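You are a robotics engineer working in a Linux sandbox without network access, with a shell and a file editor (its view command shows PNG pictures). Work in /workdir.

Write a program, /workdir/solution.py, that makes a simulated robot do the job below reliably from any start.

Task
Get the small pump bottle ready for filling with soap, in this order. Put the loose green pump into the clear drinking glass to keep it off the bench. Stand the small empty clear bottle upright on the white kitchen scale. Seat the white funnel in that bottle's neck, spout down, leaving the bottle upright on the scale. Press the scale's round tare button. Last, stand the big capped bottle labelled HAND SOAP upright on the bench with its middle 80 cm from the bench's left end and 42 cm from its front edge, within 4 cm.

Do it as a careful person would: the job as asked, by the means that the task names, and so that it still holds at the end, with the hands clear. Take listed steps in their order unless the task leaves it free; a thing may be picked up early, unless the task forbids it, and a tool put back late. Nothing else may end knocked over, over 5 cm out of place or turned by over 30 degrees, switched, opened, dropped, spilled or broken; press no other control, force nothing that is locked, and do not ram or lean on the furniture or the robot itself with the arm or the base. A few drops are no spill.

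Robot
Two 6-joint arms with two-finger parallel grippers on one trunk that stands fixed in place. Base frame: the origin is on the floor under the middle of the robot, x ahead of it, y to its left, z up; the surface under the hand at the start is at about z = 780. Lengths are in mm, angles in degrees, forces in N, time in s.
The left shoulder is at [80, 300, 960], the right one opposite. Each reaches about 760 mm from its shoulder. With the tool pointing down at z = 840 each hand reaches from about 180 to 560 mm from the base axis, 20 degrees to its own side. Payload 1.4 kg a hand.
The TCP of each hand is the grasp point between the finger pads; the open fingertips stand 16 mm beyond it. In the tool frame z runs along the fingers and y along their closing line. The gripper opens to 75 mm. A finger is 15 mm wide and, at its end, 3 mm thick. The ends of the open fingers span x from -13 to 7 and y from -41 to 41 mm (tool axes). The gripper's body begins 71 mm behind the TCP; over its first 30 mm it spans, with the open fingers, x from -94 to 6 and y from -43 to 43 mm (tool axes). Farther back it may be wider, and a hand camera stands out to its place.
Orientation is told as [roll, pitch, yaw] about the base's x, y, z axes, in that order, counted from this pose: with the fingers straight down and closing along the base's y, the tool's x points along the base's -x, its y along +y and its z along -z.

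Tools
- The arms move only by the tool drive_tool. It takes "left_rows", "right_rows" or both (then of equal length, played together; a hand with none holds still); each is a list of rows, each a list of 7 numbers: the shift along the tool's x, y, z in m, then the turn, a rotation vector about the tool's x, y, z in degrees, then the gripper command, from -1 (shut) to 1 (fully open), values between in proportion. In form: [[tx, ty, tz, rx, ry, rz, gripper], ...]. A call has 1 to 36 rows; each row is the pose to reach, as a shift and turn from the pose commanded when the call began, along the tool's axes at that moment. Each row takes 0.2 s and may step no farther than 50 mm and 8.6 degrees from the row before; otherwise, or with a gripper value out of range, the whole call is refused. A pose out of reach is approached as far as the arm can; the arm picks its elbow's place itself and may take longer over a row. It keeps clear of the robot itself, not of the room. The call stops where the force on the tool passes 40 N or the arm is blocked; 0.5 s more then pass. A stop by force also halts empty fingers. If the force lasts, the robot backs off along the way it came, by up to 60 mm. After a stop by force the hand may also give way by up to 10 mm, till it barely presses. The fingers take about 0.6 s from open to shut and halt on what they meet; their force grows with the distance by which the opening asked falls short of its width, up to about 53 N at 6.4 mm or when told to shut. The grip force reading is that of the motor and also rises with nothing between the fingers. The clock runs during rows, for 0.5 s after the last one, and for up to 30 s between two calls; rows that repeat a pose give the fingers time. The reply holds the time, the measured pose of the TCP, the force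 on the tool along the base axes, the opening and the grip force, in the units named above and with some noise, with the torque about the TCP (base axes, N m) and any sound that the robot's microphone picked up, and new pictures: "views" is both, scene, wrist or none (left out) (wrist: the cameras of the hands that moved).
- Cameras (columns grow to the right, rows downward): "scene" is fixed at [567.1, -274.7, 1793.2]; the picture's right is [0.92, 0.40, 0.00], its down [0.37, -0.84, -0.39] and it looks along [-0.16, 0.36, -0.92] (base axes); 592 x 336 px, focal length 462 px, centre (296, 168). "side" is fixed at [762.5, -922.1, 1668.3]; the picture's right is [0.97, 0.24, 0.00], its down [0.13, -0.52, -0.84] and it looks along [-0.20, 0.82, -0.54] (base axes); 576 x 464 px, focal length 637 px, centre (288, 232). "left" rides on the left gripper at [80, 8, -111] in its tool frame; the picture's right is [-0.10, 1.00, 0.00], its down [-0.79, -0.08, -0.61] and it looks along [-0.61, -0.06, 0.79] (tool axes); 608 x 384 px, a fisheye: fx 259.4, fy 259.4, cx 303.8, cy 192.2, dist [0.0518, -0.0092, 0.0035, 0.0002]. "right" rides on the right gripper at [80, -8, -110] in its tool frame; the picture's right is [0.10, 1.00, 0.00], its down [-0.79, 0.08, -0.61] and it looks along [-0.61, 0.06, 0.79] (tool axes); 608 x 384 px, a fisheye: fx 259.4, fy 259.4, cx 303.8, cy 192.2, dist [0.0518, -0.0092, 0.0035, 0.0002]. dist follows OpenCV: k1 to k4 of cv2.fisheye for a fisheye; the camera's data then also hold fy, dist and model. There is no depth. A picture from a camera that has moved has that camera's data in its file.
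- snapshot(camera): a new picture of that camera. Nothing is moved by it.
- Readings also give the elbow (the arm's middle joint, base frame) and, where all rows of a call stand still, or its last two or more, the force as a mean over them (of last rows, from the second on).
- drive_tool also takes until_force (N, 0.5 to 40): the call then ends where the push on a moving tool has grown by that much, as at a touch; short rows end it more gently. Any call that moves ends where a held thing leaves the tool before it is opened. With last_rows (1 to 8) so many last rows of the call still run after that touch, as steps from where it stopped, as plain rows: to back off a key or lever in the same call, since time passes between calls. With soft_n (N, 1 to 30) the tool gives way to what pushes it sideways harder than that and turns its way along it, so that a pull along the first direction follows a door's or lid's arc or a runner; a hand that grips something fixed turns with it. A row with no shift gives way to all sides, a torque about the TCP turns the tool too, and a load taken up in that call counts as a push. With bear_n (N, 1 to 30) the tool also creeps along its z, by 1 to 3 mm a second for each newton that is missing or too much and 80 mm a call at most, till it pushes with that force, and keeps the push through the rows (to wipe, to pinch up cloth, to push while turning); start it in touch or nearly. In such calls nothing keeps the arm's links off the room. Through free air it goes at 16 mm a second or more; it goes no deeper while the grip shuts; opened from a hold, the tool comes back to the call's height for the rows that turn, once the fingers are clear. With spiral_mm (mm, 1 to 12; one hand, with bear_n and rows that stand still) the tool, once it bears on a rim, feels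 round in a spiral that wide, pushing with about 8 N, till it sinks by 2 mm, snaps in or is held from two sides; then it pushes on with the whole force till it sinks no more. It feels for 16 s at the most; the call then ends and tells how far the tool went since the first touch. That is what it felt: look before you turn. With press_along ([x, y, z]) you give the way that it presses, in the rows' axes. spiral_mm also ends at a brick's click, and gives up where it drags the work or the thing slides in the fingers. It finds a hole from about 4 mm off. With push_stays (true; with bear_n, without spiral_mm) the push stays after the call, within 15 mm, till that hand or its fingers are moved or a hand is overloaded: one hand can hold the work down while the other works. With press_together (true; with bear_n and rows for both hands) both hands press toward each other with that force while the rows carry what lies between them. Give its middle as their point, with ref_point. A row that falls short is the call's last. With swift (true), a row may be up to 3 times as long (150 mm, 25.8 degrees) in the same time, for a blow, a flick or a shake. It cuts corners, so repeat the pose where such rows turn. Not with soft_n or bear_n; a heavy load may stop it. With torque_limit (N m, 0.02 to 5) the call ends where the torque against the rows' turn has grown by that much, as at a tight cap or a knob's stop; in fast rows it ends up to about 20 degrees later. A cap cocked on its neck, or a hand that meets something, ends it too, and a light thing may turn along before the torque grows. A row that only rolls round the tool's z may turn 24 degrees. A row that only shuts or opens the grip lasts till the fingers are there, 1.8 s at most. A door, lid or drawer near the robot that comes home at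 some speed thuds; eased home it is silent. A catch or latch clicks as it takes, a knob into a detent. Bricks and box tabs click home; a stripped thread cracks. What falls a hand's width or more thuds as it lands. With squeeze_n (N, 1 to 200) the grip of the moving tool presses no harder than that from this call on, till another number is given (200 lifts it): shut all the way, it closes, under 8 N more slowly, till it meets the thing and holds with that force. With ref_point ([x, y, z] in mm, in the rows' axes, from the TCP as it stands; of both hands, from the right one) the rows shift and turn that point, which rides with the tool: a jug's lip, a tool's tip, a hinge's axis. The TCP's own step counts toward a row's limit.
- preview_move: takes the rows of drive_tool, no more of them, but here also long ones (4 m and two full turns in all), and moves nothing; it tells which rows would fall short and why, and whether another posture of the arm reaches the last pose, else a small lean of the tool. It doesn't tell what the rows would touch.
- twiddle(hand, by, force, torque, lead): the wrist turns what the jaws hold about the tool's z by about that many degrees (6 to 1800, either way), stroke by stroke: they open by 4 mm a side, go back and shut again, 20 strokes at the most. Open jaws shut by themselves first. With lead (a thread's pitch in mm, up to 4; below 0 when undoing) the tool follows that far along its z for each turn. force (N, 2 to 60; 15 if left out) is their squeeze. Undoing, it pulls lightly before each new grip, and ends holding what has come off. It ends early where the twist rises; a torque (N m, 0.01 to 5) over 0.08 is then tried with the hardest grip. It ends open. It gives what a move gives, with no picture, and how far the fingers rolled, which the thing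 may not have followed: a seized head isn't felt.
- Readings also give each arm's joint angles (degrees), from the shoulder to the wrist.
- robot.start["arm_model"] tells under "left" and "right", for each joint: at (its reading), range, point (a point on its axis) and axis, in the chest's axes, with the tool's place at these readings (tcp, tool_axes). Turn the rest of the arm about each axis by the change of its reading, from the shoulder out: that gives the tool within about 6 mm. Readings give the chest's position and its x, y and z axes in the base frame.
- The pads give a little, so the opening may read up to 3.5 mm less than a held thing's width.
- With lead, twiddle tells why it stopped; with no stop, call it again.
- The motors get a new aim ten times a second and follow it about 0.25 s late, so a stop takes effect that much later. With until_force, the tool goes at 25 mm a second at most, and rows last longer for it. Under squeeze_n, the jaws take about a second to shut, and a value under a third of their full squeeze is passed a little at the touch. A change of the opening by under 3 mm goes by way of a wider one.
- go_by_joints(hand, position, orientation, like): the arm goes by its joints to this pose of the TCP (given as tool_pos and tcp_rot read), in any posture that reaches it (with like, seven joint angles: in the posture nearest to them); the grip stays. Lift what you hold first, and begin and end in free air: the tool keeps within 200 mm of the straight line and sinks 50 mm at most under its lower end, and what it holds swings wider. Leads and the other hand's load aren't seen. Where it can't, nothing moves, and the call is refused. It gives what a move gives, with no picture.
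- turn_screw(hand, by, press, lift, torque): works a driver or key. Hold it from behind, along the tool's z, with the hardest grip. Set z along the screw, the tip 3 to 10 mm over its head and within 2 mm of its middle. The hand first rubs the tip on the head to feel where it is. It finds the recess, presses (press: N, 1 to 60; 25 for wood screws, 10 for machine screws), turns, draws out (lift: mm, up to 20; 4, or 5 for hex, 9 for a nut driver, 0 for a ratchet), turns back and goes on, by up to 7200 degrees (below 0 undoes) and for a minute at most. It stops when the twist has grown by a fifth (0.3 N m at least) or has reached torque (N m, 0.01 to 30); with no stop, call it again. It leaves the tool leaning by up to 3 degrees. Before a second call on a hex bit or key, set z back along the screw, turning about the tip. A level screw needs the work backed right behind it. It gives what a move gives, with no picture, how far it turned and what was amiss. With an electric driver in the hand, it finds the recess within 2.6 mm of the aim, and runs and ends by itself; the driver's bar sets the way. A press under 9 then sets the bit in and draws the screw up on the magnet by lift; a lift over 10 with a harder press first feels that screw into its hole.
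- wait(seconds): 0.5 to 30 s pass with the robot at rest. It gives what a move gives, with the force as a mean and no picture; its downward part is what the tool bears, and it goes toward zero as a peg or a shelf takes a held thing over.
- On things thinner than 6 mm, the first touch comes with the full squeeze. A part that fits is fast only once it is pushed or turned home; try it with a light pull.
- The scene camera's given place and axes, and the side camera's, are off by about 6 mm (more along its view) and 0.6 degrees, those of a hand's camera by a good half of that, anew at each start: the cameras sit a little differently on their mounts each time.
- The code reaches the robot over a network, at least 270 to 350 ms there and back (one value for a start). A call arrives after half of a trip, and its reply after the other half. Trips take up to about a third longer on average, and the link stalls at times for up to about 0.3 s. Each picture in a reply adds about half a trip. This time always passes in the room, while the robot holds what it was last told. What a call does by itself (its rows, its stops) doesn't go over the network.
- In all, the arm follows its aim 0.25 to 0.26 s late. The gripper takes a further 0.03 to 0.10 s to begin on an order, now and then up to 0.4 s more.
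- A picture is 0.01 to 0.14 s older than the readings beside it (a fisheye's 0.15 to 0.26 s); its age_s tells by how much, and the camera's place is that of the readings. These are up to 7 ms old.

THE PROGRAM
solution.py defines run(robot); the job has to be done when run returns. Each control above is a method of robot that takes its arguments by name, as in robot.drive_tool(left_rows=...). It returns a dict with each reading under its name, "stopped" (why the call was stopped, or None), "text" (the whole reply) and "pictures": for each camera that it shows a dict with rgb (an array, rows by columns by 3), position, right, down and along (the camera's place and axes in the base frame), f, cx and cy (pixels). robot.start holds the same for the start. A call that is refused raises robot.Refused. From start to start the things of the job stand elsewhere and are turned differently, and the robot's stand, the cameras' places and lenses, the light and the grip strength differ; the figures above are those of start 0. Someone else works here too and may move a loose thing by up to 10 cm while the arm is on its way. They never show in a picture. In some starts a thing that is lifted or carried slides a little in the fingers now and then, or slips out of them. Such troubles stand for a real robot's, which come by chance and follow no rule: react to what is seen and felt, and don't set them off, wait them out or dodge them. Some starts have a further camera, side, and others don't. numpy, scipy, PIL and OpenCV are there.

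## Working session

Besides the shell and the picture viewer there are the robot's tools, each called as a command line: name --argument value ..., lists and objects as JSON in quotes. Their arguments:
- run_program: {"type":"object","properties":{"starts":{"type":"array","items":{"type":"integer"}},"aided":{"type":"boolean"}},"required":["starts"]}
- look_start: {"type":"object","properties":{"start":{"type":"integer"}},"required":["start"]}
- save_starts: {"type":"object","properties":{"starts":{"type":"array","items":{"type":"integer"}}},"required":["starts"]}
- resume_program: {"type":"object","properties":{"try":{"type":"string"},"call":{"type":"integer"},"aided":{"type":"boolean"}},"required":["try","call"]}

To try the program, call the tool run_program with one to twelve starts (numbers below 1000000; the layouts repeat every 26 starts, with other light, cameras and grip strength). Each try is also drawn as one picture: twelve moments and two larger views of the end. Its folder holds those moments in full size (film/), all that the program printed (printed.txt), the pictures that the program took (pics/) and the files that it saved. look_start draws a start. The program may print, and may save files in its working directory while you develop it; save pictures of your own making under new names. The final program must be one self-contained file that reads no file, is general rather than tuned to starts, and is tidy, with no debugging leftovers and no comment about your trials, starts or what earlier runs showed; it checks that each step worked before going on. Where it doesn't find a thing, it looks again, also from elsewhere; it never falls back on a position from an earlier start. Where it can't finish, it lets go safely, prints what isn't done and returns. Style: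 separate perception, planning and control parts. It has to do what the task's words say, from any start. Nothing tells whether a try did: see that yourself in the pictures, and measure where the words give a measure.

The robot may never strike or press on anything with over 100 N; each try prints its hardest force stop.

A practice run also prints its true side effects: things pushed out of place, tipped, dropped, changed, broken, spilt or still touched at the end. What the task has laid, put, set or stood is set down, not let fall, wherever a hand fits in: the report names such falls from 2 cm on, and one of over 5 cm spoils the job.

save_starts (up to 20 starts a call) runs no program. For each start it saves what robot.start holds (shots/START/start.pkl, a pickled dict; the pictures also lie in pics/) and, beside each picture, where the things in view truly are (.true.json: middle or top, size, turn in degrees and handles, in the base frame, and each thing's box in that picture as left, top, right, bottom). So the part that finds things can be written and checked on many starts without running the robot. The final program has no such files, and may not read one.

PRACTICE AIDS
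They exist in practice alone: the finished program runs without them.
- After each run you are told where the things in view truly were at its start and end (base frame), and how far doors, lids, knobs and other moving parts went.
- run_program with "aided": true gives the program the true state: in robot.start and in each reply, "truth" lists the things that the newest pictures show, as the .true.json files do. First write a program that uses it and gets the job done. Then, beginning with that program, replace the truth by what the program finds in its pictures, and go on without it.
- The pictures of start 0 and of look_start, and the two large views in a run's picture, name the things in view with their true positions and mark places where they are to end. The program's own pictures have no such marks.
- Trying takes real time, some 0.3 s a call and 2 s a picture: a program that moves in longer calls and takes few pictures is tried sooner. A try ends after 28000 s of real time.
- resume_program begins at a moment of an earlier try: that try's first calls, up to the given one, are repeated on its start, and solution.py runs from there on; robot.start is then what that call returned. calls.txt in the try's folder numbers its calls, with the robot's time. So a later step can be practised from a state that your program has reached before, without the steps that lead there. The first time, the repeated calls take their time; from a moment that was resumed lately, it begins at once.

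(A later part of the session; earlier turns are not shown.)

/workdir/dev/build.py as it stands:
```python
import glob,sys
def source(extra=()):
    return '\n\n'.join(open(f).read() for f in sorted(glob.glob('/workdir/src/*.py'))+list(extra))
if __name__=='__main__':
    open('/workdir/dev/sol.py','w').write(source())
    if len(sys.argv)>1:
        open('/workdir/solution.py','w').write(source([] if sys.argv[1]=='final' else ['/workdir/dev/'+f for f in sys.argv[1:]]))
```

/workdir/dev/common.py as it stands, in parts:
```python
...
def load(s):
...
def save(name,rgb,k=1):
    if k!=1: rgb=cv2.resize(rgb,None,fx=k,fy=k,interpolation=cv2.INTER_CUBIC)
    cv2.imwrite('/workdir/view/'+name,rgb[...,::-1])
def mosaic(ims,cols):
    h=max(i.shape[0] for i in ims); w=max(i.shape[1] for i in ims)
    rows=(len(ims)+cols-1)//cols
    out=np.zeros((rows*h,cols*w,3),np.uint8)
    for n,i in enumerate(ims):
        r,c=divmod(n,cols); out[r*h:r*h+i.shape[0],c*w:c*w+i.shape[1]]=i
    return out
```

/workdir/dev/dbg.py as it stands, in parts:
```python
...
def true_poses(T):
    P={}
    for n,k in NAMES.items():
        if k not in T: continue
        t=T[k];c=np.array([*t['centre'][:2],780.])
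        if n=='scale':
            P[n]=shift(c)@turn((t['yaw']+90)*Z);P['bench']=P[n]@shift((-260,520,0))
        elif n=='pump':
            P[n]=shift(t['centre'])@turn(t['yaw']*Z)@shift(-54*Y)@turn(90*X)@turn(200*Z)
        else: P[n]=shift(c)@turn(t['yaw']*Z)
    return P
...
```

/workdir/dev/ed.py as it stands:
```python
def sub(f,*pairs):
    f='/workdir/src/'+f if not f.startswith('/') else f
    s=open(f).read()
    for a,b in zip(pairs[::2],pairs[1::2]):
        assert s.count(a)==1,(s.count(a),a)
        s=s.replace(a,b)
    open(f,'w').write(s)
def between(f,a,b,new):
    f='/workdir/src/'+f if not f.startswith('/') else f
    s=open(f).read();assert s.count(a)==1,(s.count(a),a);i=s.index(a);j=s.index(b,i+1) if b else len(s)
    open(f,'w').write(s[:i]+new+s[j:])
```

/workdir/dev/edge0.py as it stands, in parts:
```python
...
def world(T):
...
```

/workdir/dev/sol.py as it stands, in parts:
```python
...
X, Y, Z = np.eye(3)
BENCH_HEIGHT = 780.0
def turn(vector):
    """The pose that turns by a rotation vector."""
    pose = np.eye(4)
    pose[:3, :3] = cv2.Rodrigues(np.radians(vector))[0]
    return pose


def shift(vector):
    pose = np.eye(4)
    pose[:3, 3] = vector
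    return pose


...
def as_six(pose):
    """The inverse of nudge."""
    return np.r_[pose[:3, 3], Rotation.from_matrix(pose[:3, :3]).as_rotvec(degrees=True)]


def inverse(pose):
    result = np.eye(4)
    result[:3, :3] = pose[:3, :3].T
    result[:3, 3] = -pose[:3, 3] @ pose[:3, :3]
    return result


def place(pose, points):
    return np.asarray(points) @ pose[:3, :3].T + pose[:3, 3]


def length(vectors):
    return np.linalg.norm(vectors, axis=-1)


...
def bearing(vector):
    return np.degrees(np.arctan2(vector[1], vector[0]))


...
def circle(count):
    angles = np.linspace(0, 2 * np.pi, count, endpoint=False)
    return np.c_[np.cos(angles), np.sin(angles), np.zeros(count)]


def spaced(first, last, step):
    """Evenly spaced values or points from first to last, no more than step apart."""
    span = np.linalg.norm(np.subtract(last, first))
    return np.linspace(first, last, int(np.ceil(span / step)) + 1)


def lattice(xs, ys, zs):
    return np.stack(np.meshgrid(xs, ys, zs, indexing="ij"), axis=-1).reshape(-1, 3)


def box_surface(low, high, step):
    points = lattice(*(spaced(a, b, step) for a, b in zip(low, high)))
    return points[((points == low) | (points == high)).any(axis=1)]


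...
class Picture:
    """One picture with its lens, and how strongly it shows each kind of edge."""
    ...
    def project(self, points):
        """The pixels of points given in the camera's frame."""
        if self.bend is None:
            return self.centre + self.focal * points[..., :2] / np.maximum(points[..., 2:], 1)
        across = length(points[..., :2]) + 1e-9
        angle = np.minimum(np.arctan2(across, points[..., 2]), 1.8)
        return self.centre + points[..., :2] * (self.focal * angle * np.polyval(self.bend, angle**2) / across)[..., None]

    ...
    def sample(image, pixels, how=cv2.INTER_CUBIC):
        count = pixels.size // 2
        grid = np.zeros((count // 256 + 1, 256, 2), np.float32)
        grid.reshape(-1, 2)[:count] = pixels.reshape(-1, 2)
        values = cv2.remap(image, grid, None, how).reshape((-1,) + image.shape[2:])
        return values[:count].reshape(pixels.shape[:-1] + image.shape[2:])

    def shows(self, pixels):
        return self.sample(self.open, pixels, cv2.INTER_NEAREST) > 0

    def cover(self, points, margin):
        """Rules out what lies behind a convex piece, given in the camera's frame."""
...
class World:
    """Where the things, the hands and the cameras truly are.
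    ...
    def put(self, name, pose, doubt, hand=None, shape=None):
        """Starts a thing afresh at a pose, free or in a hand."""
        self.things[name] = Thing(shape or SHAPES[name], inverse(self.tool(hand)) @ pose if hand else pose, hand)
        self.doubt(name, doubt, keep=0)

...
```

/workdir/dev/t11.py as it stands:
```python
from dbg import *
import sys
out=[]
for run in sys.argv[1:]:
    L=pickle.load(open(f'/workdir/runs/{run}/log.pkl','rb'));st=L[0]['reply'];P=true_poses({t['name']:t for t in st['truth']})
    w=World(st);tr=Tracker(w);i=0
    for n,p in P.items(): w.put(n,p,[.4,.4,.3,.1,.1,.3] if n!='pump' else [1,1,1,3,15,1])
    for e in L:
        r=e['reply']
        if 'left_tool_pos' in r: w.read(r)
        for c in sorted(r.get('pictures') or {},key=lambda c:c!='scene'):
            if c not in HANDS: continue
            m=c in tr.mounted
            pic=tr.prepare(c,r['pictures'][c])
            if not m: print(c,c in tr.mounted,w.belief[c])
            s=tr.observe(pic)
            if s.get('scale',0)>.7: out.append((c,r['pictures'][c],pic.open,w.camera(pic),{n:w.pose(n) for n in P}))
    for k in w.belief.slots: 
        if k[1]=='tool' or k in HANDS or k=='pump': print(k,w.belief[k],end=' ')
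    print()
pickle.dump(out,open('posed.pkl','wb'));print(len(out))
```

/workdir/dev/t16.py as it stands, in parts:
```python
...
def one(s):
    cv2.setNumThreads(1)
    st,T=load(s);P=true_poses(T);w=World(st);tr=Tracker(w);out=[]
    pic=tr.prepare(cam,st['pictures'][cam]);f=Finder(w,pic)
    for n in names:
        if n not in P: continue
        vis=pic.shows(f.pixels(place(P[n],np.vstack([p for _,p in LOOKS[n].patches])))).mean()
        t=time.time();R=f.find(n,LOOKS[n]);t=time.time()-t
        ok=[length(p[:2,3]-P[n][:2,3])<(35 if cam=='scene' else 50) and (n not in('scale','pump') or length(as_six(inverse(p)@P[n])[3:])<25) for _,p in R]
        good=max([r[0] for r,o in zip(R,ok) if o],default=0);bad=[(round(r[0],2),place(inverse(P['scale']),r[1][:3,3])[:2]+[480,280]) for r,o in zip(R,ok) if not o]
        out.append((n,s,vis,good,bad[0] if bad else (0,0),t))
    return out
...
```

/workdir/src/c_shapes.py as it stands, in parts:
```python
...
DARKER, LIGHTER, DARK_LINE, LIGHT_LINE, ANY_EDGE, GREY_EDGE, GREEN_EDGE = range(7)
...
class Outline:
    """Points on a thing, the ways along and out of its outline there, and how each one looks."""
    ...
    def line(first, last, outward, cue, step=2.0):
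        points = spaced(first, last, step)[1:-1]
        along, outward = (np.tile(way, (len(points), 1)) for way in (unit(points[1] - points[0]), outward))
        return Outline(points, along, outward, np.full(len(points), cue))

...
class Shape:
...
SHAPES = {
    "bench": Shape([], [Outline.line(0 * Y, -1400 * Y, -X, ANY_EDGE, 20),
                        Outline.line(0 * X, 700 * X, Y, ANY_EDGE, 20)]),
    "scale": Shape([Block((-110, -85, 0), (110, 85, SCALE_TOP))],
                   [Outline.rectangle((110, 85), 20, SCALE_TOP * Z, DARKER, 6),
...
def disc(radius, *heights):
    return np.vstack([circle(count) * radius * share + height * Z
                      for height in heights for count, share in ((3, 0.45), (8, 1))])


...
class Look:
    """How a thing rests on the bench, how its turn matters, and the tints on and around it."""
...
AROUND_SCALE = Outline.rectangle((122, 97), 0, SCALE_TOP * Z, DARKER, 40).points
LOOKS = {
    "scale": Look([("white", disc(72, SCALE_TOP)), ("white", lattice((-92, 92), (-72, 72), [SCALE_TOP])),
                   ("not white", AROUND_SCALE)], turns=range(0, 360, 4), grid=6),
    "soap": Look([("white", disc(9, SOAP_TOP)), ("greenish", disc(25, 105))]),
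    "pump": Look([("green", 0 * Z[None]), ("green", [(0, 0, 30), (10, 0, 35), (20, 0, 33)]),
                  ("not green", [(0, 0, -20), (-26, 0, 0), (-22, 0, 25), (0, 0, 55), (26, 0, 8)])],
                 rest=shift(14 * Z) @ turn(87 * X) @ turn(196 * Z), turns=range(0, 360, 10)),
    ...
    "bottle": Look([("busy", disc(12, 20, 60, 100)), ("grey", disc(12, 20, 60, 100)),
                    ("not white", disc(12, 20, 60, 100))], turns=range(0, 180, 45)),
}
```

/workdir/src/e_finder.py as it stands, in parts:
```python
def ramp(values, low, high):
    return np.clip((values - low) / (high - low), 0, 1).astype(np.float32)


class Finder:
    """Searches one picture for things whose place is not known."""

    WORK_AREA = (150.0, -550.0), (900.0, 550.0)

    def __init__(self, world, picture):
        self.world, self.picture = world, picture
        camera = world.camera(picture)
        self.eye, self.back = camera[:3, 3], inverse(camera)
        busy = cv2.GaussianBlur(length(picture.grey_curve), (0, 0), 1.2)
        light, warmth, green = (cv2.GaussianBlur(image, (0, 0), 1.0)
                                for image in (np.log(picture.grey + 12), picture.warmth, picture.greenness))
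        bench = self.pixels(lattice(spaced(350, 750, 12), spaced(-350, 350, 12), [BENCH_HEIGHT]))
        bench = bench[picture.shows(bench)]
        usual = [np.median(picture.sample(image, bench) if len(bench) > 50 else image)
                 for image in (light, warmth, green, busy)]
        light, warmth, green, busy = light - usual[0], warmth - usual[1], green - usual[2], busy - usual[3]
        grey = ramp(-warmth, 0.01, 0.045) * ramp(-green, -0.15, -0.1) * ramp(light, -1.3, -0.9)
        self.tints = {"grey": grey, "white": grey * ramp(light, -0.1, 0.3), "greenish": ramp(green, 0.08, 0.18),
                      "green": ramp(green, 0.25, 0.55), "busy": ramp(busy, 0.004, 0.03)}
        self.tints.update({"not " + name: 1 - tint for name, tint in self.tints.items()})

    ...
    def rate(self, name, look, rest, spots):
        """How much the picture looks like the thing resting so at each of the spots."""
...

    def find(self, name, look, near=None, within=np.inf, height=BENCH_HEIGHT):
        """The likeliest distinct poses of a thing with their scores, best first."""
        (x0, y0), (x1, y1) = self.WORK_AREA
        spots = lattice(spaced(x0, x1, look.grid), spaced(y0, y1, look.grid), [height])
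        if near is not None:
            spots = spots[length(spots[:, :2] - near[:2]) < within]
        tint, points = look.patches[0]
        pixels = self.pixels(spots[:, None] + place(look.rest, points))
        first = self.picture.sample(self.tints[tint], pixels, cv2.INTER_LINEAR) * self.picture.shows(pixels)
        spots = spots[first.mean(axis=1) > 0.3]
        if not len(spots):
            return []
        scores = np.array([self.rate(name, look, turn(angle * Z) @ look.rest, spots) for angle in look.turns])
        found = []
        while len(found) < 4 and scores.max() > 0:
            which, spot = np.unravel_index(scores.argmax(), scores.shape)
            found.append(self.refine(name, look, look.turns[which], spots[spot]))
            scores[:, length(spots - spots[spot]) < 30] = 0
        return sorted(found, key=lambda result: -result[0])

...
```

```bash
cd /workdir/dev; python - <<'E'
from ed import *
between('c_shapes.py','    "bench": Shape','    "scale": Shape','''    "front": Shape([], [Outline.line(500 * Y, -500 * Y, -X, ANY_EDGE, 15)]),
    "end": Shape([], [Outline.line(0 * X, 400 * X, Y, ANY_EDGE, 10)]),
''')
sub('c_shapes.py','''("not white", disc(12, 20, 60, 100))], turns''','''("not white", disc(12, 20, 60, 100)), ("not busy", 48 * circle(16) + 55 * Z)],
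                   turns''',
'''[("green", 0 * Z[None]), ("green", [(0, 0, 30), (10, 0, 35), (20, 0, 33)]),
                  ("not green", [(0, 0, -20), (-26, 0, 0), (-22, 0, 25), (0, 0, 55), (26, 0, 8)])],''',
'''[("green", [(0, 0, 0)]), ("green", lattice((-8, 8), [0], (-4, 2))),
                  ("green", [(0, 0, 30), (10, 0, 35), (20, 0, 33)]),
                  ("not green", [(0, 0, -17), (-22, 0, 0), (-18, 0, 25), (0, 0, 48), (22, 0, 0), (18, 0, 18)])],''',
'''LOOKS = {
''','''LOOKS = {
    "front": Look([("wood", lattice((15, 35), spaced(-400, 400, 40), [0])),
                   ("not wood", lattice((-15, -35), spaced(-400, 400, 40), [0]))], turns=range(-70, 71)),
    "end": Look([("wood", lattice(spaced(20, 200, 30), (-15, -40, -80), [0])),
                 ("not wood", lattice(spaced(20, 200, 30), (15, 40, 80, 160), [0]))]),
''')
sub('e_finder.py','''"busy": ramp(busy, 0.004, 0.03)}''','''"busy": ramp(busy, 0.004, 0.03),
                      "wood": ramp(warmth, -0.075, -0.04) * ramp(-warmth, -0.3, -0.2) * ramp(light, -1.3, -0.9)}''')
between('e_finder.py','    def find(',None,'''    def bench_spots(self, step):
        """A grid over the work area, as far as that is known to be bench."""
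        (x0, y0), (x1, y1) = self.WORK_AREA
        spots = lattice(spaced(x0, x1, step), spaced(y0, y1, step), [BENCH_HEIGHT])
        if "front" in self.world.things:
            spots = spots[place(inverse(self.world.pose("front")), spots)[:, 0] > 0]
        return spots[length(spots[:, :2]) < x1]

    def find(self, name, look, near=None, within=np.inf):
        """The likeliest distinct poses of a thing on the bench with their scores, best first."""
        spots = self.bench_spots(look.grid)
        if near is not None:
            spots = spots[length(spots[:, :2] - near[:2]) < within]
        tint, points = look.patches[0]
        pixels = self.pixels(spots[:, None] + place(look.rest, points))
        first = self.picture.sample(self.tints[tint], pixels, cv2.INTER_LINEAR) * self.picture.shows(pixels)
        return self.best(name, look, spots[first.mean(axis=1) > 0.3], look.turns)

    def find_front(self):
        return self.best("front", LOOKS["front"], spaced(0, 450, 4)[:, None] * X + BENCH_HEIGHT * Z, LOOKS["front"].turns)

    def find_end(self):
        """Where the front edge meets the bench's left end."""
        front = self.world.pose("front")
        return self.best("end", LOOKS["end"], place(front, spaced(200, 1400, 2)[:, None] * Y), [bearing(front[:3, 0])])

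    def best(self, name, look, spots, turns):
        scores = np.array([self.rate(name, look, turn(angle * Z) @ look.rest, spots) for angle in turns])
        found = []
        while len(found) < 4 and scores.any():
            which, spot = np.unravel_index(scores.argmax(), scores.shape)
            found.append(self.refine(name, look, turns[which], spots[spot]))
            scores[:, length(spots - spots[spot]) < 25] = 0
        return sorted(found, key=lambda result: -result[0])

    def refine(self, name, look, angle, spot):
        steps = np.linspace(-look.grid, look.grid, 7)
        spots = spot + lattice(steps, steps, [0])
        results = []
        for extra in np.linspace(-0.5, 0.5, 5) * (look.turns[1] - look.turns[0]) if len(look.turns) > 1 else [0]:
            rest = turn((angle + extra) * Z) @ look.rest
            scores = self.rate(name, look, rest, spots)
            results.append((scores.max(), shift(spots[scores.argmax()]) @ rest))
        return max(results, key=lambda result: result[0])

    def rule_out(self, name):
        """Keeps a known thing from being taken for another."""
        pose = self.back @ self.world.pose(name)
        for solid in self.world.things[name].shape.solids:
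            self.picture.cover(place(pose, solid.surface), 1)
''')
sub('/workdir/dev/dbg.py',"P['bench']=P[n]@shift((-260,520,0))","P['end']=P[n]@shift((-260,520,0));P['front']=P['end']@shift(-Y*P['end'][1,3]/P['end'][1,1])")
sub('/workdir/dev/t16.py',"R=f.find(n,LOOKS[n]);","R=f.find_front() if n=='front' else f.find_end() if n=='end' else f.find(n,LOOKS[n]);",
"        out.append(","        if good: w.put(n,R[ok.index(True)][1],[1]*6);f.rule_out(n)\n        elif n=='front': w.put(n,P[n],[1]*6)\n        out.append(")
E
python build.py; export OMP_NUM_THREADS=1; python t16.py scene;  python - <<'E'
from common import *
save('m.png',mosaic([load(s)[0]['pictures']['scene']['rgb'] for s in (51,77,41,10,49,14)],3))
print(load(51)[1]['soap refill bottle'])
E
```

```text
front 8 good [0.33 0.48 0.61] bad [0.21 0.29 0.37] t 0.26
    103 0.33 0.27 [ 22. -22.]
end 5 good [0.54 0.59 0.72] bad [0.23 0.3  0.42] t 0.01
scale 41 good [0.43 0.55 0.7 ] bad [0.27 0.32 0.37] t 1.15
soap 60 good [0.   0.52 0.61] bad [0.11 0.17 0.19] t 0.06
    51 0 0.1 [473.  94.]
pump 46 good [0.56 0.76 0.81] bad [0.59 0.66 0.74] t 0.07
    2 0.81 0.66 [417. -69.]
    5 0.84 0.68 [407. -76.]
    10 0.78 0.63 [413. -70.]
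    11 0.84 0.74 [420. -61.]
    14 0.83 0.68 [411. -79.]
    21 0.64 0.53 [405. -59.]
    23 0.76 0.61 [403. -79.]
    26 0.82 0.66 [409. -83.]
    33 0.82 0.66 [416. -63.]
    49 0.79 0.68 [411. -64.]
    73 0.81 0.65 [413. -80.]
    125 0.69 0.55 [433. -84.]
funnel 54 good [0.61 0.72 0.8 ] bad [0.35 0.52 0.59] t 0.06
glass 50 good [0.44 0.7  0.81] bad [0.34 0.45 0.58] t 0.06
    41 0.44 0.43 [880. 134.]
bottle 58 good [0.24 0.34 0.42] bad [0.25 0.3  0.32] t 0.26
    2 0.36 0.29 [392. 221.]
    11 0.24 0.25 [ 560. -311.]
    14 0.34 0.28 [ 526. -497.]
    23 0.37 0.3 [ 587. -320.]
    26 0.36 0.3 [ 524. -479.]
    40 0.26 0.28 [397. 214.]
    41 0.28 0.32 [383. 218.]
    49 0.35 0.29 [ 592. -336.]
    99 0.36 0.31 [ 542. -334.]
    103 0.4 0.32 [ 580. -346.]
{'name': 'soap refill bottle', 'centre': [568.0, 573.0, 868.0], 'size': [68.0, 68.0, 176.0], 'yaw': 111.0, 'tilt': 0, 'foot_top_z': [780.0, 956.0], 'box': [58, 200, 112, 276]}
```

View /workdir/view/m.png

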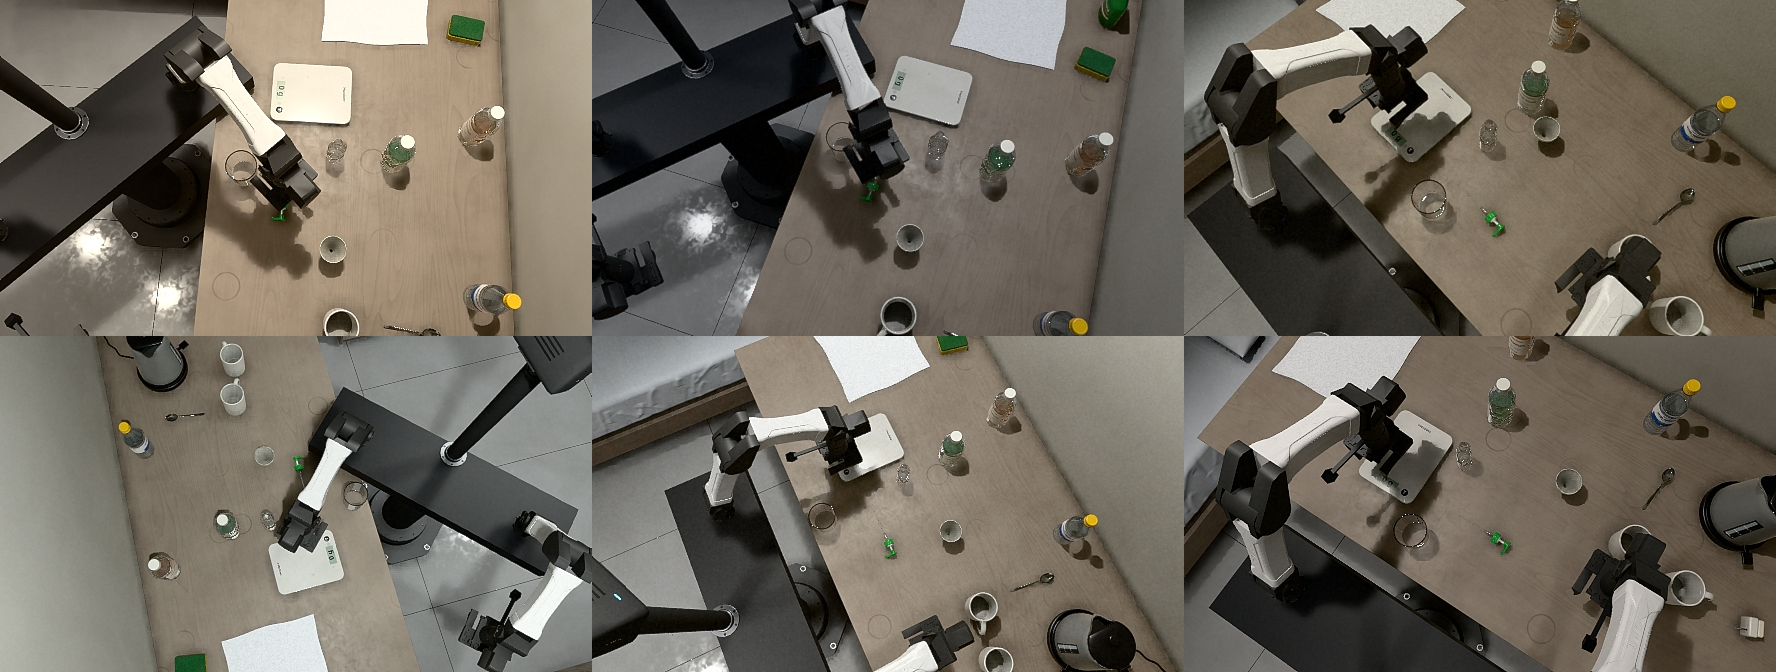

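```bash
cd /workdir/dev; python - <<'E'
from ed import *
sub('e_finder.py','WORK_AREA = (150.0, -550.0), (900.0, 550.0)','WORK_AREA = (50.0, -800.0), (920.0, 800.0)')
E
python build.py; export OMP_NUM_THREADS=1; python t11.py 004_start0 005_start3 005_start8 005_start13 | grep tool; cat > t17.py <<'E'
from dbg import *
import sys
from multiprocessing import Pool
D=pickle.load(open('posed.pkl','rb'));st=load(0)[0];names=sys.argv[1:] or ['soap','pump','funnel','glass','bottle']
def one(i):
    cv2.setNumThreads(1)
    c,data,op,cam,P=D[i];w=World(st);pic=Picture('scene',data);pic.open=op.copy();pic.stated=cam;f=Finder(w,pic);out=[]
    for n in names:
        if n not in P: continue
        vis=pic.shows(f.pixels(place(P[n],np.vstack([p for _,p in LOOKS[n].patches])))).mean()
        t=time.time();R=f.find(n,LOOKS[n],P[n][:3,3],130);t=time.time()-t
        ok=[length(p[:2,3]-P[n][:2,3])<8 and (n not in('scale','pump') or length(as_six(inverse(p)@P[n])[3:])<25) for _,p in R]
        good=max([r[0] for r,o in zip(R,ok) if o],default=0);bad=[(round(r[0],2),r[1][:2,3]-P[n][:2,3]) for r,o in zip(R,ok) if not o]
        out.append((n,i,vis,good,bad[0] if bad else (0,0),t))
    return out
with Pool(2) as p: O=sum(p.map(one,range(len(D))),[])
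np.set_printoptions(precision=2)
for n in names:
    A=[o for o in O if o[0]==n];V=[o for o in A if o[2]>.9]
    print(n,len(V),'good',np.percentile([o[3] for o in V],[0,10,50]),'bad',np.percentile([o[4][0] for o in A],[50,90,100]),'t',np.mean([o[5] for o in A]).round(2))
    print('   ',*[(o[1],float(round(o[3],2)),float(o[4][0])) for o in V if o[3]<o[4][0]*1.05 or o[3]==0][:20])
E
python t17.py
cat > t18.py <<'E'
from dbg import *
ims=[]
for s,c in ((51,'scene'),(10,'scene'),(0,'side'),(10,'side'),(3,'side'),(21,'side')):
    st,T=load(s);p=Picture(c,st['pictures'][c]);im=p.rgb.astype(np.uint8)
    b=box_surface((-110,-385,868),(120,385,893),4);b=b[((b==b.min(0))|(b==b.max(0))).sum(1)>1]
    for u in p.project(place(inverse(p.stated),b)): cv2.circle(im,tuple(int(a) for a in u),0,(255,0,0))
    ims.append((255*(im/255)**.6).astype(np.uint8))
save('m.png',mosaic(ims,3))
E
python t18.py
```

```text
left [ 1.3  2.6 -7.6  0.1  0.   0.1] ('left', 'tool') [-0.8 -0.7 -0.2] right [-1.  -1.3 -7.9  0.1 -0.1 -0. ] ('right', 'tool') [ 0.8  1.8 -0.9] pump [-0.1 -0.7 -1.  -0.4 -0.5  2. ] 
left [-0.9  3.  -2.2 -0.2 -0.2 -0.1] ('left', 'tool') [0.9 1.2 0.3] right [ 0.1 -2.9 -5.6 -0.1  0.1  0.1] ('right', 'tool') [ 0.8  0.5 -1.4] pump [ 0.1 -0.7 -0.7  0.4 -0.3  1.8] 
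left [ 2.  -1.4 -8.3  0.1 -0.  -0.1] ('left', 'tool') [-0.7 -0.2  0.5] right [ 0.3  0.9  0.7 -0.3 -0.2 -0.3] ('right', 'tool') [-0.5  0.8 -1.4] pump [ 0.1 -0.5 -0.8 -0.4 -0.1  0.5] 
left [-0.7  0.5  2.9  0.1  0.1  0.2] ('left', 'tool') [ 0.1  0.7 -0.2] right [ 0.2 -3.2  0.4  0.1 -0.  -0.2] ('right', 'tool') [ 0.4 -0.5 -0.6] pump [-0.1 -0.6 -1.1 -1.2 -0.5  0.1] 
soap 77 good [0.   0.34 0.45] bad [0.   0.36 0.62] t 0.03
    (5, 0.0, 0.18) (39, 0.0, 0.62) (120, 0.0, 0.35)
pump 63 good [0.   0.   0.67] bad [0.33 0.48 0.53] t 0.13
    (0, 0.0, 0.36) (14, 0.0, 0.48) (38, 0.0, 0.45) (39, 0.0, 0.51) (40, 0.0, 0.44) (46, 0.0, 0.48) (80, 0.0, 0.44) (81, 0.0, 0.52) (82, 0.0, 0.48) (87, 0.0, 0.49) (90, 0.0, 0.34) (119, 0.0, 0.44) (120, 0.0, 0.43) (121, 0.0, 0.43) (122, 0.0, 0.42) (123, 0.0, 0.53) (124, 0.0, 0.46) (126, 0.0, 0.43) (129, 0.0, 0.48) (130, 0.0, 0.46)
funnel 92 good [0.17 0.31 0.5 ] bad [0.12 0.21 0.37] t 0.03
   
glass 58 good [0.39 0.59 0.72] bad [0.16 0.32 0.39] t 0.03
   
bottle 119 good [0.   0.   0.21] bad [0.18 0.24 0.35] t 0.16
    (5, 0.0, 0.31) (6, 0.0, 0.22) (7, 0.0, 0.16) (8, 0.0, 0.09) (9, 0.0, 0.15) (13, 0.0, 0.13) (16, 0.0, 0.1) (17, 0.0, 0.13) (18, 0.0, 0.17) (20, 0.0, 0.0) (21, 0.22, 0.21) (25, 0.11, 0.16) (29, 0.0, 0.18) (30, 0.0, 0.17) (34, 0.0, 0.11) (36, 0.0, 0.17) (37, 0.0, 0.14) (50, 0.22, 0.22) (62, 0.19, 0.22) (66, 0.18, 0.22)
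```

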